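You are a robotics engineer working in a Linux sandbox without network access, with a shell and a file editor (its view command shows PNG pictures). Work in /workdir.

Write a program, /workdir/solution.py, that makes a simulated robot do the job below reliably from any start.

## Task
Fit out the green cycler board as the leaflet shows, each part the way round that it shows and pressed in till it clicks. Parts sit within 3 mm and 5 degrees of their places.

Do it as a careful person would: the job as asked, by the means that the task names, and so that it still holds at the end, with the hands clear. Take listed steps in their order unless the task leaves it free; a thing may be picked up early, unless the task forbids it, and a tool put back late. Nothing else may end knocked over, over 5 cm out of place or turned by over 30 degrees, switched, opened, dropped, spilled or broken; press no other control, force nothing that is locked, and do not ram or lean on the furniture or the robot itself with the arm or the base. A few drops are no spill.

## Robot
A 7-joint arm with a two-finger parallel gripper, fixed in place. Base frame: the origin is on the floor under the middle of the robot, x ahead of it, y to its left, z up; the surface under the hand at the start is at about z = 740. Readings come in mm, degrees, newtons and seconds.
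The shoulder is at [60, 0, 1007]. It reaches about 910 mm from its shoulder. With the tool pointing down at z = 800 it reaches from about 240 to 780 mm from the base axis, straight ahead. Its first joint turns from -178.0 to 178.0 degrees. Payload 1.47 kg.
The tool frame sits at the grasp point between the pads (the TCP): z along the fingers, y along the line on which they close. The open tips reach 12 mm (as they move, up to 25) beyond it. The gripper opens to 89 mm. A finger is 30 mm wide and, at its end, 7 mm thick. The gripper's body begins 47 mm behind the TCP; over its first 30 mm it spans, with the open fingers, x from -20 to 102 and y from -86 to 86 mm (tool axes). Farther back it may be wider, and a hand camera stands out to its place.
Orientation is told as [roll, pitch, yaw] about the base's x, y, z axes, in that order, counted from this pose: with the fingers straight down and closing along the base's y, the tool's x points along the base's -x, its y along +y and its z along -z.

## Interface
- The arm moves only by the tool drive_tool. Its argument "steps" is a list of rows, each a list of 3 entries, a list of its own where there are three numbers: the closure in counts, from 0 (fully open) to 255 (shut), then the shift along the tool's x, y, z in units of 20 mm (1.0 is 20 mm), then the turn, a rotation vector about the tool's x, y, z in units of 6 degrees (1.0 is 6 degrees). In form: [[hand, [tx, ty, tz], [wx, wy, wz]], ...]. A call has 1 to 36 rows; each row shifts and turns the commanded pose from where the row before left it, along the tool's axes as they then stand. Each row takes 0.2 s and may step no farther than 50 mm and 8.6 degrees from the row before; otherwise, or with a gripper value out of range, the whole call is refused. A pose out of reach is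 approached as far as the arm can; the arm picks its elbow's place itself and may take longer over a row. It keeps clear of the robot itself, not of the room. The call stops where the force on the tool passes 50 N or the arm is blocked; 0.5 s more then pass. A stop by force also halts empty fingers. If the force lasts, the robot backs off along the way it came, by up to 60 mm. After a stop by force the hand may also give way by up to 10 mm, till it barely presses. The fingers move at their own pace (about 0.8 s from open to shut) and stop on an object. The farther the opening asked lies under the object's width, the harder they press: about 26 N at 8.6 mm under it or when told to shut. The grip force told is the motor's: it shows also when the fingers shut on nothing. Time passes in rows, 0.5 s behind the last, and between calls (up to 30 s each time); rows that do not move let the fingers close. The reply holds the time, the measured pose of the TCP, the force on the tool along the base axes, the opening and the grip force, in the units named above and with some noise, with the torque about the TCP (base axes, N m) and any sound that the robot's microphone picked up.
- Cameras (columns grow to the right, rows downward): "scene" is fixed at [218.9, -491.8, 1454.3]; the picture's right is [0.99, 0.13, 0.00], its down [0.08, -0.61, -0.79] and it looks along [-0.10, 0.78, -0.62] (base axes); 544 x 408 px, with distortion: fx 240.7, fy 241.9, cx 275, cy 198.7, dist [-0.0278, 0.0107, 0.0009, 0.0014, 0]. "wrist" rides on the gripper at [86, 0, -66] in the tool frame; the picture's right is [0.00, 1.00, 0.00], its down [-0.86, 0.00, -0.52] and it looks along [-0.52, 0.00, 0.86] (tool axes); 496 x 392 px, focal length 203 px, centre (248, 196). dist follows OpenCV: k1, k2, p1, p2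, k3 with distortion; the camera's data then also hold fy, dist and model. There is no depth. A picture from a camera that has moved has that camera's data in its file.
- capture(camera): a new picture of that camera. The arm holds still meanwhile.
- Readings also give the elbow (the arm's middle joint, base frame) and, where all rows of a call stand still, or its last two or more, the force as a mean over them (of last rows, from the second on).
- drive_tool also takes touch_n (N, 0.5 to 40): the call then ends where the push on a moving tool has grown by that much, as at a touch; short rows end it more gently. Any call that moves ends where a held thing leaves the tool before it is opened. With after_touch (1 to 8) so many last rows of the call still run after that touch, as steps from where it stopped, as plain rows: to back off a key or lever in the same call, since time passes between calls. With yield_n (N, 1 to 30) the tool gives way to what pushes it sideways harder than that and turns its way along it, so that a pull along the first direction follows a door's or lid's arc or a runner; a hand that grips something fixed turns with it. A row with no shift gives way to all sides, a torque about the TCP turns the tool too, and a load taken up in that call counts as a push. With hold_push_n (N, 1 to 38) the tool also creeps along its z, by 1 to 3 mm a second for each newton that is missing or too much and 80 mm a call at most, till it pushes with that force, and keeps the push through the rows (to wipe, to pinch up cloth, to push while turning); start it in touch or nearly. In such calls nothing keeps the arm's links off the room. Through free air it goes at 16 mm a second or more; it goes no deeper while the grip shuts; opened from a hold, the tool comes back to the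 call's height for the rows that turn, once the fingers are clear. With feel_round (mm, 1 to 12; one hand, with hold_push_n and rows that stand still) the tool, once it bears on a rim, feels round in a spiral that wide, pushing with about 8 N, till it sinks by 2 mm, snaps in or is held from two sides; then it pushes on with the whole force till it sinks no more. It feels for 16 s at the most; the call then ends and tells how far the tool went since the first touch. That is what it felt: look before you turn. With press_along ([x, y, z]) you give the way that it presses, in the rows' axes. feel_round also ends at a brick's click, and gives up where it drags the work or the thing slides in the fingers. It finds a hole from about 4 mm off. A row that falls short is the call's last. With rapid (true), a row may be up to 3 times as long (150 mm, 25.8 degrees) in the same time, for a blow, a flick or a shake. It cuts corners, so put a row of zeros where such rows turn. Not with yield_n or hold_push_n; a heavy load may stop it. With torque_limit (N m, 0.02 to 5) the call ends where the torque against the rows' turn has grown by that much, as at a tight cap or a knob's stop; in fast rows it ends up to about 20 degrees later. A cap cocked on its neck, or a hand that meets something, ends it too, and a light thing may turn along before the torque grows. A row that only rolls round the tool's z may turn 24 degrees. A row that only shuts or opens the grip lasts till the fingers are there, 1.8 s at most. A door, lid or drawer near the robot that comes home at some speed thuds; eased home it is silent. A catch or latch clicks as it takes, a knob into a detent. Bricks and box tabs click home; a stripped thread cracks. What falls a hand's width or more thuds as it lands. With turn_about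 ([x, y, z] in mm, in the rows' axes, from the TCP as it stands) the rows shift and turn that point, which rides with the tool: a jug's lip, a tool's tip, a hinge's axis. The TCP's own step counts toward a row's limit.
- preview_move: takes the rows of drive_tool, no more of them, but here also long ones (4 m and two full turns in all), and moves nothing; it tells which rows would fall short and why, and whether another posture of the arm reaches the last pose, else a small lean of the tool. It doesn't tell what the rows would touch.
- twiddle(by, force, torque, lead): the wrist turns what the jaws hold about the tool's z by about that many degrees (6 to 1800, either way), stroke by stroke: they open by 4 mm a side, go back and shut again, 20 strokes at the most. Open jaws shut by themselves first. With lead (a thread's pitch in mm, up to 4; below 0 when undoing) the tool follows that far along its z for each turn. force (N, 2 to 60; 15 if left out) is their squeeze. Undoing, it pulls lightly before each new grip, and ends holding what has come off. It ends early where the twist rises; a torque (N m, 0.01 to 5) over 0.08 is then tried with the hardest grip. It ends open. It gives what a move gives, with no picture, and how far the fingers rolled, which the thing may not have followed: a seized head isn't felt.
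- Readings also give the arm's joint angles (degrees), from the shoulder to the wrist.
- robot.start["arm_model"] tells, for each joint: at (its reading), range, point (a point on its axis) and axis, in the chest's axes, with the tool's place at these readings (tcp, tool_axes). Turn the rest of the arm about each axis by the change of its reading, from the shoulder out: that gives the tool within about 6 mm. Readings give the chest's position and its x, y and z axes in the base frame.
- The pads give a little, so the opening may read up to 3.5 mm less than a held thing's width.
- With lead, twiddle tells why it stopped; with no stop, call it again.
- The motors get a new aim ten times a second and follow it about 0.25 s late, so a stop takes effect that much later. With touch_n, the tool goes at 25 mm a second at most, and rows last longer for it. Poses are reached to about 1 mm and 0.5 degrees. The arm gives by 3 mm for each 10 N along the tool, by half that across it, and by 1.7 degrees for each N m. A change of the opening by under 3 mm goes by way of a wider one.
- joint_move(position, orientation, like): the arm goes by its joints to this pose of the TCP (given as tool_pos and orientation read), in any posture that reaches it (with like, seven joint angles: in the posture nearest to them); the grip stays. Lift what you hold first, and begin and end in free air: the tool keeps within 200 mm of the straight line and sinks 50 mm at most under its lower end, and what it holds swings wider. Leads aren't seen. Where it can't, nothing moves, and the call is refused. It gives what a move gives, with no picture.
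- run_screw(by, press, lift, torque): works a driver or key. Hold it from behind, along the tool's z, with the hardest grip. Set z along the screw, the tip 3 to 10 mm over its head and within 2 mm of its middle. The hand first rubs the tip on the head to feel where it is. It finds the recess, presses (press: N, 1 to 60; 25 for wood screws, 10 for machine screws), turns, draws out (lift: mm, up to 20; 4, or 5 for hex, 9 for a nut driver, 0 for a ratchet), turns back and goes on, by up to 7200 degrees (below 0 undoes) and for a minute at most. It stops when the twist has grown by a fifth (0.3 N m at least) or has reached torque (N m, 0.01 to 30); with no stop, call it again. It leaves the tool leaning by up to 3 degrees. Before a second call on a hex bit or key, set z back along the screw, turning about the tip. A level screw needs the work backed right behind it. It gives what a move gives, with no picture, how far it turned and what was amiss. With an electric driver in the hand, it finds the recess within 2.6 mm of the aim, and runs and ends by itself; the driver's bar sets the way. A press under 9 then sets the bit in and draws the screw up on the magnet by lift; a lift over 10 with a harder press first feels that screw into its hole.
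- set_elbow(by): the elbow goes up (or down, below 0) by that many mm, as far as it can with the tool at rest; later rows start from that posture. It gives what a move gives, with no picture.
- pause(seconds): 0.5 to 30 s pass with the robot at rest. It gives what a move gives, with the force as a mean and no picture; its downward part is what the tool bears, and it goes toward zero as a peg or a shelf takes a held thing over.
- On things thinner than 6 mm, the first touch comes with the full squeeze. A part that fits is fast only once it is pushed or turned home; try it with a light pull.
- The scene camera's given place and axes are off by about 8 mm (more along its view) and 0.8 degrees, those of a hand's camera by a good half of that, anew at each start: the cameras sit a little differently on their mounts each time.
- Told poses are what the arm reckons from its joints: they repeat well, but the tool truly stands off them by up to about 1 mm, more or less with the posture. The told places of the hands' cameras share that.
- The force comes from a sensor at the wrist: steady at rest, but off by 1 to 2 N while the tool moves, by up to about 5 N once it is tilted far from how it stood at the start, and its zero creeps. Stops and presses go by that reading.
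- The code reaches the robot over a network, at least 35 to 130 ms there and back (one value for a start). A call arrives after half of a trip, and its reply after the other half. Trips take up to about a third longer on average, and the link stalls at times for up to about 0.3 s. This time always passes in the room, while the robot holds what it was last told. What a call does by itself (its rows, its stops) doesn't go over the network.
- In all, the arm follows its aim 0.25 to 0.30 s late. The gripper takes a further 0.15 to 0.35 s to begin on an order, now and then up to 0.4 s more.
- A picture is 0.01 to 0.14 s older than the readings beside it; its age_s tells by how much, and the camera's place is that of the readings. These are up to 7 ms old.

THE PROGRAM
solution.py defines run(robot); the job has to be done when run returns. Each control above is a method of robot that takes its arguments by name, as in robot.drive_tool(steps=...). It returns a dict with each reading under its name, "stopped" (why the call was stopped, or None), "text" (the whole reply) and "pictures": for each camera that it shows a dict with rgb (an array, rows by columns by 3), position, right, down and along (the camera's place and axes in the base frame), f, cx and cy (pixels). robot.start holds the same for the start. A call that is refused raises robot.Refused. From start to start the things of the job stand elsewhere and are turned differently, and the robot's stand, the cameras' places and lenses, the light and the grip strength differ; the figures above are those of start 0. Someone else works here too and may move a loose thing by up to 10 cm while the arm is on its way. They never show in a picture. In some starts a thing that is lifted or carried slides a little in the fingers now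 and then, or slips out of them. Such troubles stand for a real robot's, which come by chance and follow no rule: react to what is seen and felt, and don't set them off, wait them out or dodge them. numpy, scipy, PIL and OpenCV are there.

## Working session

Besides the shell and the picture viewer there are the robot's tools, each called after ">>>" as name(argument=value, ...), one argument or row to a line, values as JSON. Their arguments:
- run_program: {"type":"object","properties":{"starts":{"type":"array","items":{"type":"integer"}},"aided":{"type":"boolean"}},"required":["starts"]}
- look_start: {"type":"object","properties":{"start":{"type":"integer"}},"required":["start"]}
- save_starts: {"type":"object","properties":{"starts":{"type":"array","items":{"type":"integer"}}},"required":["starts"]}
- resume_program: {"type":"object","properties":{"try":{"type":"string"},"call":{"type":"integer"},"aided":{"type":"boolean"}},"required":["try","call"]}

Start 0 reads:
t: 0.0
tool_pos: [386.3, 356.1, 1071.2]
orientation: [0.0, 0.0, 0.0]
ft_force: [0.0, 0.0, 0.0]
ft_torque: [0.0, 0.0, 0.0]
opening: 88.9
finger_force: 0.0
joint angles: [47.5, 0.8, 0.0, 99.0, 0.0, 80.3, -132.5]
elbow: [98.0, 42.1, 1299.1]
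chest position: [-0.0, 0.2, 1007.1]
chest axes: [[1.0, 0.0, 0.0], [0.0, 1.0, 0.0], [0.0, 0.0, 1.0]]
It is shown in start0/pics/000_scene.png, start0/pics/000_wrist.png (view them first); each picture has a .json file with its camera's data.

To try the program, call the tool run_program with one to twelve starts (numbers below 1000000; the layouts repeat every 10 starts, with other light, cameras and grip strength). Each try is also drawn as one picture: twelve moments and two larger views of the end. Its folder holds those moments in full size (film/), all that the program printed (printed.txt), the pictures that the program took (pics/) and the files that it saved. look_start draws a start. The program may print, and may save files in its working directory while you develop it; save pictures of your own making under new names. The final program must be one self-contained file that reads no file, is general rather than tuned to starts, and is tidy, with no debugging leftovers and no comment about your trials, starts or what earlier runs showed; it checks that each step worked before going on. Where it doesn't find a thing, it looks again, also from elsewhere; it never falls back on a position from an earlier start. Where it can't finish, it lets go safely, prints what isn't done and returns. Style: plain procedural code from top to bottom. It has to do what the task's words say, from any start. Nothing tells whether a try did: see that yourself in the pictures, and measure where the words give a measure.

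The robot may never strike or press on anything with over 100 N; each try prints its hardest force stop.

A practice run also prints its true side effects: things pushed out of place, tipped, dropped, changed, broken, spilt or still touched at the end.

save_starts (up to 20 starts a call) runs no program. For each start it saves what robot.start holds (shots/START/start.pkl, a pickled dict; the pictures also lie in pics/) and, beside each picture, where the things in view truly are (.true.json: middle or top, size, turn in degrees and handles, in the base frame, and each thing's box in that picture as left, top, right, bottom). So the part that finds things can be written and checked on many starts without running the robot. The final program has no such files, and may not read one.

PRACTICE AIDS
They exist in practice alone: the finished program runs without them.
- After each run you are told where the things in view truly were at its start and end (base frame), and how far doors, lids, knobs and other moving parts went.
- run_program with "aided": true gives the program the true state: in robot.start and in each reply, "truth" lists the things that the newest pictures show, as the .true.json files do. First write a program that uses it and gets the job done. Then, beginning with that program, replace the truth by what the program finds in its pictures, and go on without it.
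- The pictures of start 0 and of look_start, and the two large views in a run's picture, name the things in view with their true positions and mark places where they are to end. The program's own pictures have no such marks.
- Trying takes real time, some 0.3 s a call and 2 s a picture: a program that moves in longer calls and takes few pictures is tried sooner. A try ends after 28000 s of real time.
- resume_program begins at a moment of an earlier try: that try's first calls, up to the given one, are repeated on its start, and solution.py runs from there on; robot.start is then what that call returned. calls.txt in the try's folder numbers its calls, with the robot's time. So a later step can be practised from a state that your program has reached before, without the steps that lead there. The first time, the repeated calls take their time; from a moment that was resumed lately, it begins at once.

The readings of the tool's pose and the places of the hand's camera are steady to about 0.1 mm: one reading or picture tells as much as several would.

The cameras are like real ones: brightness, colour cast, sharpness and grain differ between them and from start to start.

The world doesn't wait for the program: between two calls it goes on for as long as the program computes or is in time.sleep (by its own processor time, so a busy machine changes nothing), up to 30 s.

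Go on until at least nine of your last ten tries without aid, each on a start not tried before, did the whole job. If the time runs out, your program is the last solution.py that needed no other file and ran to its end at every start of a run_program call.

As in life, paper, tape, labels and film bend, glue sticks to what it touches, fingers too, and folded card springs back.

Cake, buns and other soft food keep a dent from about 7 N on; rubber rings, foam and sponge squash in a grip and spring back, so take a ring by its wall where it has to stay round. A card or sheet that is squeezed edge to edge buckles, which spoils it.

```bash
cd /workdir; ls -laR . | head -50; cat start0/pics/*.json
```

```text
.:
total 16
drwxr-xr-x  4 agent agent 4096 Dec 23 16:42 .
drwxr-xr-x 22 root  root  4096 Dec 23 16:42 ..
drwxr-xr-x  2 agent agent 4096 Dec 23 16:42 pics
drwxr-xr-x  3 agent agent 4096 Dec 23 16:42 start0

./pics:
total 8
drwxr-xr-x 2 agent agent 4096 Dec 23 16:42 .
drwxr-xr-x 4 agent agent 4096 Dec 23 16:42 ..

./start0:
total 12
drwxr-xr-x 3 agent agent 4096 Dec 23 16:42 .
drwxr-xr-x 4 agent agent 4096 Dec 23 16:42 ..
drwxr-xr-x 2 agent agent 4096 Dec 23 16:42 pics

./start0/pics:
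total 668
drwxr-xr-x 2 agent agent   4096 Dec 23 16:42 .
drwxr-xr-x 3 agent agent   4096 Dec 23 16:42 ..
-rw-r--r-- 1 agent agent    274 Jan  1  1970 000_scene.json
-rw-r--r-- 1 agent agent 307822 Jan  1  1970 000_scene.png
-rw-r--r-- 1 agent agent    193 Jan  1  1970 000_wrist.json
-rw-r--r-- 1 agent agent 354616 Jan  1  1970 000_wrist.png
{"position": [218.9, -491.8, 1454.3], "right": [0.9912, 0.1327, 0.0], "down": [0.0818, -0.6111, -0.7873], "along": [-0.1045, 0.7804, -0.6165], "f": 240.7, "cx": 275.0, "cy": 198.7, "fy": 241.9, "dist": [-0.0278, 0.0107, 0.0009, 0.0014, 0], "model": "radial", "age_s": 0.114}{"position": [300.4, 356.3, 1137.3], "right": [0.0002, 1.0, 0.0005], "down": [0.8552, -0.0004, 0.5183], "along": [0.5183, 0.0004, -0.8552], "f": 202.8, "cx": 248.0, "cy": 196.0, "age_s": 0.128}
```

View /workdir/start0/pics/000_scene.png

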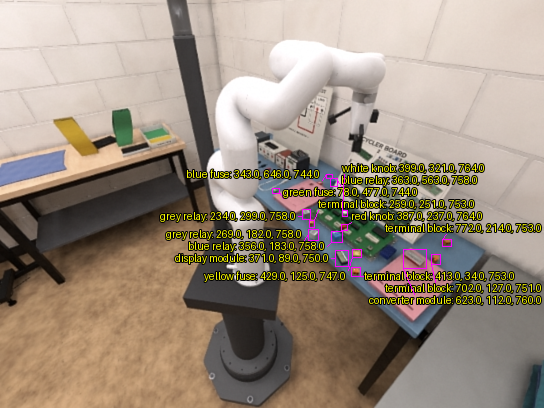

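View /workdir/start0/pics/000_wrist.png

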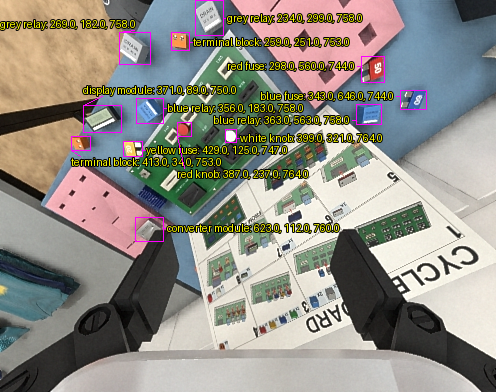

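>>> save_starts(
  starts=[0,1,2,3,4,5,6,7,8,9,10,11,12,13,14,15,16,17,18,19],
)

```text
shots/0: start.pkl, pics/000_scene.true.json, pics/000_wrist.true.json
shots/1: start.pkl, pics/000_scene.true.json, pics/000_wrist.true.json
shots/2: start.pkl, pics/000_scene.true.json, pics/000_wrist.true.json
shots/3: start.pkl, pics/000_scene.true.json, pics/000_wrist.true.json
shots/4: start.pkl, pics/000_scene.true.json, pics/000_wrist.true.json
shots/5: start.pkl, pics/000_scene.true.json, pics/000_wrist.true.json
shots/6: start.pkl, pics/000_scene.true.json, pics/000_wrist.true.json
shots/7: start.pkl, pics/000_scene.true.json, pics/000_wrist.true.json
shots/8: start.pkl, pics/000_scene.true.json, pics/000_wrist.true.json
shots/9: start.pkl, pics/000_scene.true.json, pics/000_wrist.true.json
shots/10: start.pkl, pics/000_scene.true.json, pics/000_wrist.true.json
shots/11: start.pkl, pics/000_scene.true.json, pics/000_wrist.true.json
shots/12: start.pkl, pics/000_scene.true.json, pics/000_wrist.true.json
shots/13: start.pkl, pics/000_scene.true.json, pics/000_wrist.true.json
shots/14: start.pkl, pics/000_scene.true.json, pics/000_wrist.true.json
shots/15: start.pkl, pics/000_scene.true.json, pics/000_wrist.true.json
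shots/16: start.pkl, pics/000_scene.true.json, pics/000_wrist.true.json
shots/17: start.pkl, pics/000_scene.true.json, pics/000_wrist.true.json
shots/18: start.pkl, pics/000_scene.true.json, pics/000_wrist.true.json
shots/19: start.pkl, pics/000_scene.true.json, pics/000_wrist.true.json
```

```bash
cd /workdir; ls -R shots | head -40; nproc; free -g; python3 -c "import cv2,scipy,numpy,PIL,sys;print(cv2.__version__,scipy.__version__,numpy.__version__,PIL.__version__,sys.version)"; pip list 2>/dev/null
```

```text
shots:
0
1
10
11
12
13
14
15
16
17
18
19
2
3
4
5
6
7
8
9

shots/0:
pics
start.pkl

shots/0/pics:
000_scene.json
000_scene.png
000_scene.true.json
000_wrist.json
000_wrist.png
000_wrist.true.json

shots/1:
pics
start.pkl

shots/1/pics:
000_scene.json
2
               total        used        free      shared  buff/cache   available
Mem:               3           0           3           0           0           3
Swap:              0           0           0
4.12.0 1.16.1 2.3.5 12.3.0 3.13.15 (main, Aug  5 2026, 12:25:43) [GCC 15.3.0]
```

```bash
cd /workdir; python3 -c "
import pickle,json
s=pickle.load(open('shots/0/start.pkl','rb'))
for k,v in s.items():
    if k!='pictures': print(k,v)
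for k,v in s['pictures'].items():
    print(k,{a:(b if a!='rgb' else b.shape) for a,b in v.items()})
print(open('shots/0/pics/000_scene.true.json').read())
print(open('shots/0/pics/000_wrist.true.json').read())
"
python3 -c "
import cv2,numpy as np
for c in ['wrist','scene']:
  for g in range(3):
    ims=[cv2.imread(f'shots/{i}/pics/000_{c}.png') for i in range(g*4,g*4+4)]
    im=np.vstack([np.hstack(ims[:2]),np.hstack(ims[2:])])
    cv2.imwrite(f'/tmp/{c}{g}.png',cv2.resize(im,None,fx=1.7,fy=1.7,interpolation=cv2.INTER_CUBIC))
"
```

```text
stopped None
text t: 0.0
tool_pos: [386.3, 356.1, 1071.2]
orientation: [0.0, 0.0, 0.0]
ft_force: [0.0, 0.0, 0.0]
ft_torque: [0.0, 0.0, 0.0]
opening: 88.9
finger_force: 0.0
joint angles: [47.5, 0.8, 0.0, 99.0, 0.0, 80.3, -132.5]
elbow: [98.0, 42.1, 1299.1]
chest position: [-0.0, 0.2, 1007.1]
chest axes: [[1.0, 0.0, 0.0], [0.0, 1.0, 0.0], [0.0, 0.0, 1.0]]
t 0.0
tool_pos [386.3, 356.1, 1071.2]
orientation [0.0, 0.0, 0.0]
ft_force [0.0, 0.0, 0.0]
ft_torque [0.0, 0.0, 0.0]
opening 88.9
finger_force 0.0
joint angles [47.5, 0.8, 0.0, 99.0, 0.0, 80.3, -132.5]
elbow [98.0, 42.1, 1299.1]
chest position [-0.0, 0.2, 1007.1]
chest axes [[1.0, 0.0, 0.0], [0.0, 1.0, 0.0], [0.0, 0.0, 1.0]]
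arm_model {'at': [47.53, 0.75, -0.04, 98.96, -0.02, 80.29, -132.48], 'range': [[-175.0, 175.0], [-116.0, 118.0], [-175.0, 175.0], [-3.0, 181.0], [-175.0, 175.0], [-95.0, 178.0], [-175.0, 175.0]], 'point': [[60.0, 0.0, 0.0], [60.0, 0.0, 0.0], [62.6, 2.8, 293.0], [98.1, 41.5, 292.3], [335.0, 300.0, 310.9], [335.0, 300.0, 310.9], [386.4, 356.0, 213.9]], 'axis': [[0.0, 0.0, 1.0], [-0.7376, 0.6752, 0.0], [0.0088, 0.0097, 0.9999], [-0.7372, 0.6757, 0.0], [0.666, 0.7266, -0.1687], [-0.7372, 0.6756, -0.0003], [0.0002, -0.0003, -1.0]], 'slides': [False, False, False, False, False, False, False], 'tcp': [386.4, 356.0, 64.1], 'tool_axes': [[-1.0, 0.0003, -0.0002], [0.0003, 1.0, -0.0003], [0.0002, -0.0003, -1.0]]}
scene {'position': array([ 218.9, -491.8, 1454.3]), 'right': array([0.9912, 0.1327, 0.    ]), 'down': array([ 0.0818, -0.6111, -0.7873]), 'along': array([-0.1045,  0.7804, -0.6165]), 'f': 240.7, 'cx': 275.0, 'cy': 198.7, 'fy': 241.9, 'dist': array([-0.0278,  0.0107,  0.0009,  0.0014,  0.    ]), 'model': 'radial', 'age_s': 0.114, 'rgb': (408, 544, 3)}
wrist {'position': array([ 300.4,  356.3, 1137.3]), 'right': array([2.e-04, 1.e+00, 5.e-04]), 'down': array([ 8.552e-01, -4.000e-04,  5.183e-01]), 'along': array([ 5.183e-01,  4.000e-04, -8.552e-01]), 'f': 202.8, 'cx': 248.0, 'cy': 196.0, 'age_s': 0.128, 'rgb': (392, 496, 3)}
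{"time_s": 0.0, "things": [{"name": "blue relay", "centre": [356.0, 183.0, 758.0], "size": [27.0, 27.0, 36.0], "yaw": -150.0, "tilt": 0, "foot_top_z": [740.0, 776.0], "box": [331, 231, 342, 242]}, {"name": "red fuse", "centre": [298.0, 560.0, 744.0], "size": [29.0, 9.0, 32.0], "yaw": 23.0, "tilt": 90, "foot_top_z": [740.0, 749.0]}, {"name": "terminal block", "centre": [413.0, 34.0, 753.0], "size": [22.0, 17.0, 26.0], "yaw": -2.0, "tilt": 0, "foot_top_z": [740.0, 766.0], "box": [351, 267, 360, 276]}, {"name": "grey relay", "centre": [234.0, 299.0, 758.0], "size": [27.0, 27.0, 36.0], "yaw": 116.0, "tilt": 0, "foot_top_z": [740.0, 776.0], "box": [302, 209, 310, 219]}, {"name": "yellow fuse", "centre": [429.0, 125.0, 747.0], "size": [29.0, 9.0, 32.0], "yaw": -2.0, "tilt": 95, "foot_top_z": [740.0, 754.0], "box": [352, 249, 361, 257]}, {"name": "terminal block", "centre": [702.0, 127.0, 751.0], "size": [22.0, 17.0, 26.0], "yaw": -126.0, "tilt": 90, "foot_top_z": [740.0, 762.0], "box": [431, 254, 440, 264]}, {"name": "grey relay", "centre": [269.0, 182.0, 758.0], "size": [27.0, 27.0, 36.0], "yaw": 54.0, "tilt": 0, "foot_top_z": [740.0, 776.0], "box": [308, 229, 318, 240]}, {"name": "blue fuse", "centre": [343.0, 646.0, 744.0], "size": [29.0, 9.0, 32.0], "yaw": 179.0, "tilt": 90, "foot_top_z": [740.0, 749.0], "box": [326, 174, 332, 178]}, {"name": "terminal block", "centre": [772.0, 214.0, 753.0], "size": [22.0, 17.0, 26.0], "yaw": 15.0, "tilt": 0, "foot_top_z": [740.0, 766.0], "box": [442, 239, 451, 246]}, {"name": "blue relay", "centre": [363.0, 563.0, 758.0], "size": [27.0, 27.0, 36.0], "yaw": 97.0, "tilt": 0, "foot_top_z": [740.0, 776.0], "box": [330, 178, 337, 186]}, {"name": "green fuse", "centre": [78.0, 477.0, 744.0], "size": [29.0, 9.0, 32.0], "yaw": -49.0, "tilt": 90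, "foot_top_z": [740.0, 749.0], "box": [272, 188, 279, 193]}, {"name": "terminal block", "centre": [259.0, 251.0, 753.0], "size": [22.0, 17.0, 26.0], "yaw": 84.0, "tilt": 0, "foot_top_z": [740.0, 766.0], "box": [309, 220, 314, 227]}, {"name": "converter module", "centre": [623.0, 112.0, 760.0], "size": [58.0, 36.0, 20.0], "yaw": -48.0, "tilt": 0, "foot_top_z": [750.0, 770.0], "box": [403, 249, 426, 268]}, {"name": "display module", "centre": [371.0, 89.0, 750.0], "size": [56.0, 26.0, 21.0], "yaw": 111.0, "tilt": 0, "foot_top_z": [740.0, 761.0], "box": [335, 250, 348, 266]}, {"name": "red knob", "centre": [387.0, 237.0, 764.0], "size": [20.0, 20.0, 17.0], "yaw": 146.0, "tilt": 0, "foot_top_z": [756.0, 773.0], "box": [341, 224, 347, 230]}, {"name": "white knob", "centre": [399.0, 321.0, 764.0], "size": [20.0, 20.0, 17.0], "yaw": -23.0, "tilt": 0, "foot_top_z": [756.0, 773.0], "box": [342, 210, 347, 216]}]}
{"time_s": 0.0, "things": [{"name": "blue relay", "centre": [356.0, 183.0, 758.0], "size": [27.0, 27.0, 36.0], "yaw": -150.0, "tilt": 0, "foot_top_z": [740.0, 776.0], "box": [136, 98, 163, 123]}, {"name": "red fuse", "centre": [298.0, 560.0, 744.0], "size": [29.0, 9.0, 32.0], "yaw": 23.0, "tilt": 90, "foot_top_z": [740.0, 749.0], "box": [361, 56, 384, 82]}, {"name": "terminal block", "centre": [413.0, 34.0, 753.0], "size": [22.0, 17.0, 26.0], "yaw": -2.0, "tilt": 0, "foot_top_z": [740.0, 766.0], "box": [71, 136, 90, 150]}, {"name": "grey relay", "centre": [234.0, 299.0, 758.0], "size": [27.0, 27.0, 36.0], "yaw": 116.0, "tilt": 0, "foot_top_z": [740.0, 776.0], "box": [195, 0, 223, 35]}, {"name": "yellow fuse", "centre": [429.0, 125.0, 747.0], "size": [29.0, 9.0, 32.0], "yaw": -2.0, "tilt": 95, "foot_top_z": [740.0, 754.0], "box": [123, 141, 142, 156]}, {"name": "terminal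 block", "centre": [702.0, 127.0, 751.0], "size": [22.0, 17.0, 26.0], "yaw": -126.0, "tilt": 90, "foot_top_z": [740.0, 762.0]}, {"name": "grey relay", "centre": [269.0, 182.0, 758.0], "size": [27.0, 27.0, 36.0], "yaw": 54.0, "tilt": 0, "foot_top_z": [740.0, 776.0], "box": [119, 32, 150, 64]}, {"name": "blue fuse", "centre": [343.0, 646.0, 744.0], "size": [29.0, 9.0, 32.0], "yaw": 179.0, "tilt": 90, "foot_top_z": [740.0, 749.0], "box": [400, 90, 426, 109]}, {"name": "terminal block", "centre": [772.0, 214.0, 753.0], "size": [22.0, 17.0, 26.0], "yaw": 15.0, "tilt": 0, "foot_top_z": [740.0, 766.0]}, {"name": "blue relay", "centre": [363.0, 563.0, 758.0], "size": [27.0, 27.0, 36.0], "yaw": 97.0, "tilt": 0, "foot_top_z": [740.0, 776.0], "box": [356, 104, 381, 124]}, {"name": "green fuse", "centre": [78.0, 477.0, 744.0], "size": [29.0, 9.0, 32.0], "yaw": -49.0, "tilt": 90, "foot_top_z": [740.0, 749.0]}, {"name": "terminal block", "centre": [259.0, 251.0, 753.0], "size": [22.0, 17.0, 26.0], "yaw": 84.0, "tilt": 0, "foot_top_z": [740.0, 766.0], "box": [171, 32, 189, 50]}, {"name": "converter module", "centre": [623.0, 112.0, 760.0], "size": [58.0, 36.0, 20.0], "yaw": -48.0, "tilt": 0, "foot_top_z": [750.0, 770.0], "box": [135, 217, 163, 241]}, {"name": "display module", "centre": [371.0, 89.0, 750.0], "size": [56.0, 26.0, 21.0], "yaw": 111.0, "tilt": 0, "foot_top_z": [740.0, 761.0], "box": [83, 105, 121, 132]}, {"name": "red knob", "centre": [387.0, 237.0, 764.0], "size": [20.0, 20.0, 17.0], "yaw": 146.0, "tilt": 0, "foot_top_z": [756.0, 773.0], "box": [177, 122, 191, 136]}, {"name": "white knob", "centre": [399.0, 321.0, 764.0], "size": [20.0, 20.0, 17.0], "yaw": -23.0, "tilt": 0, "foot_top_z": [756.0, 773.0], "box": [225, 129, 236, 142]}]}
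```

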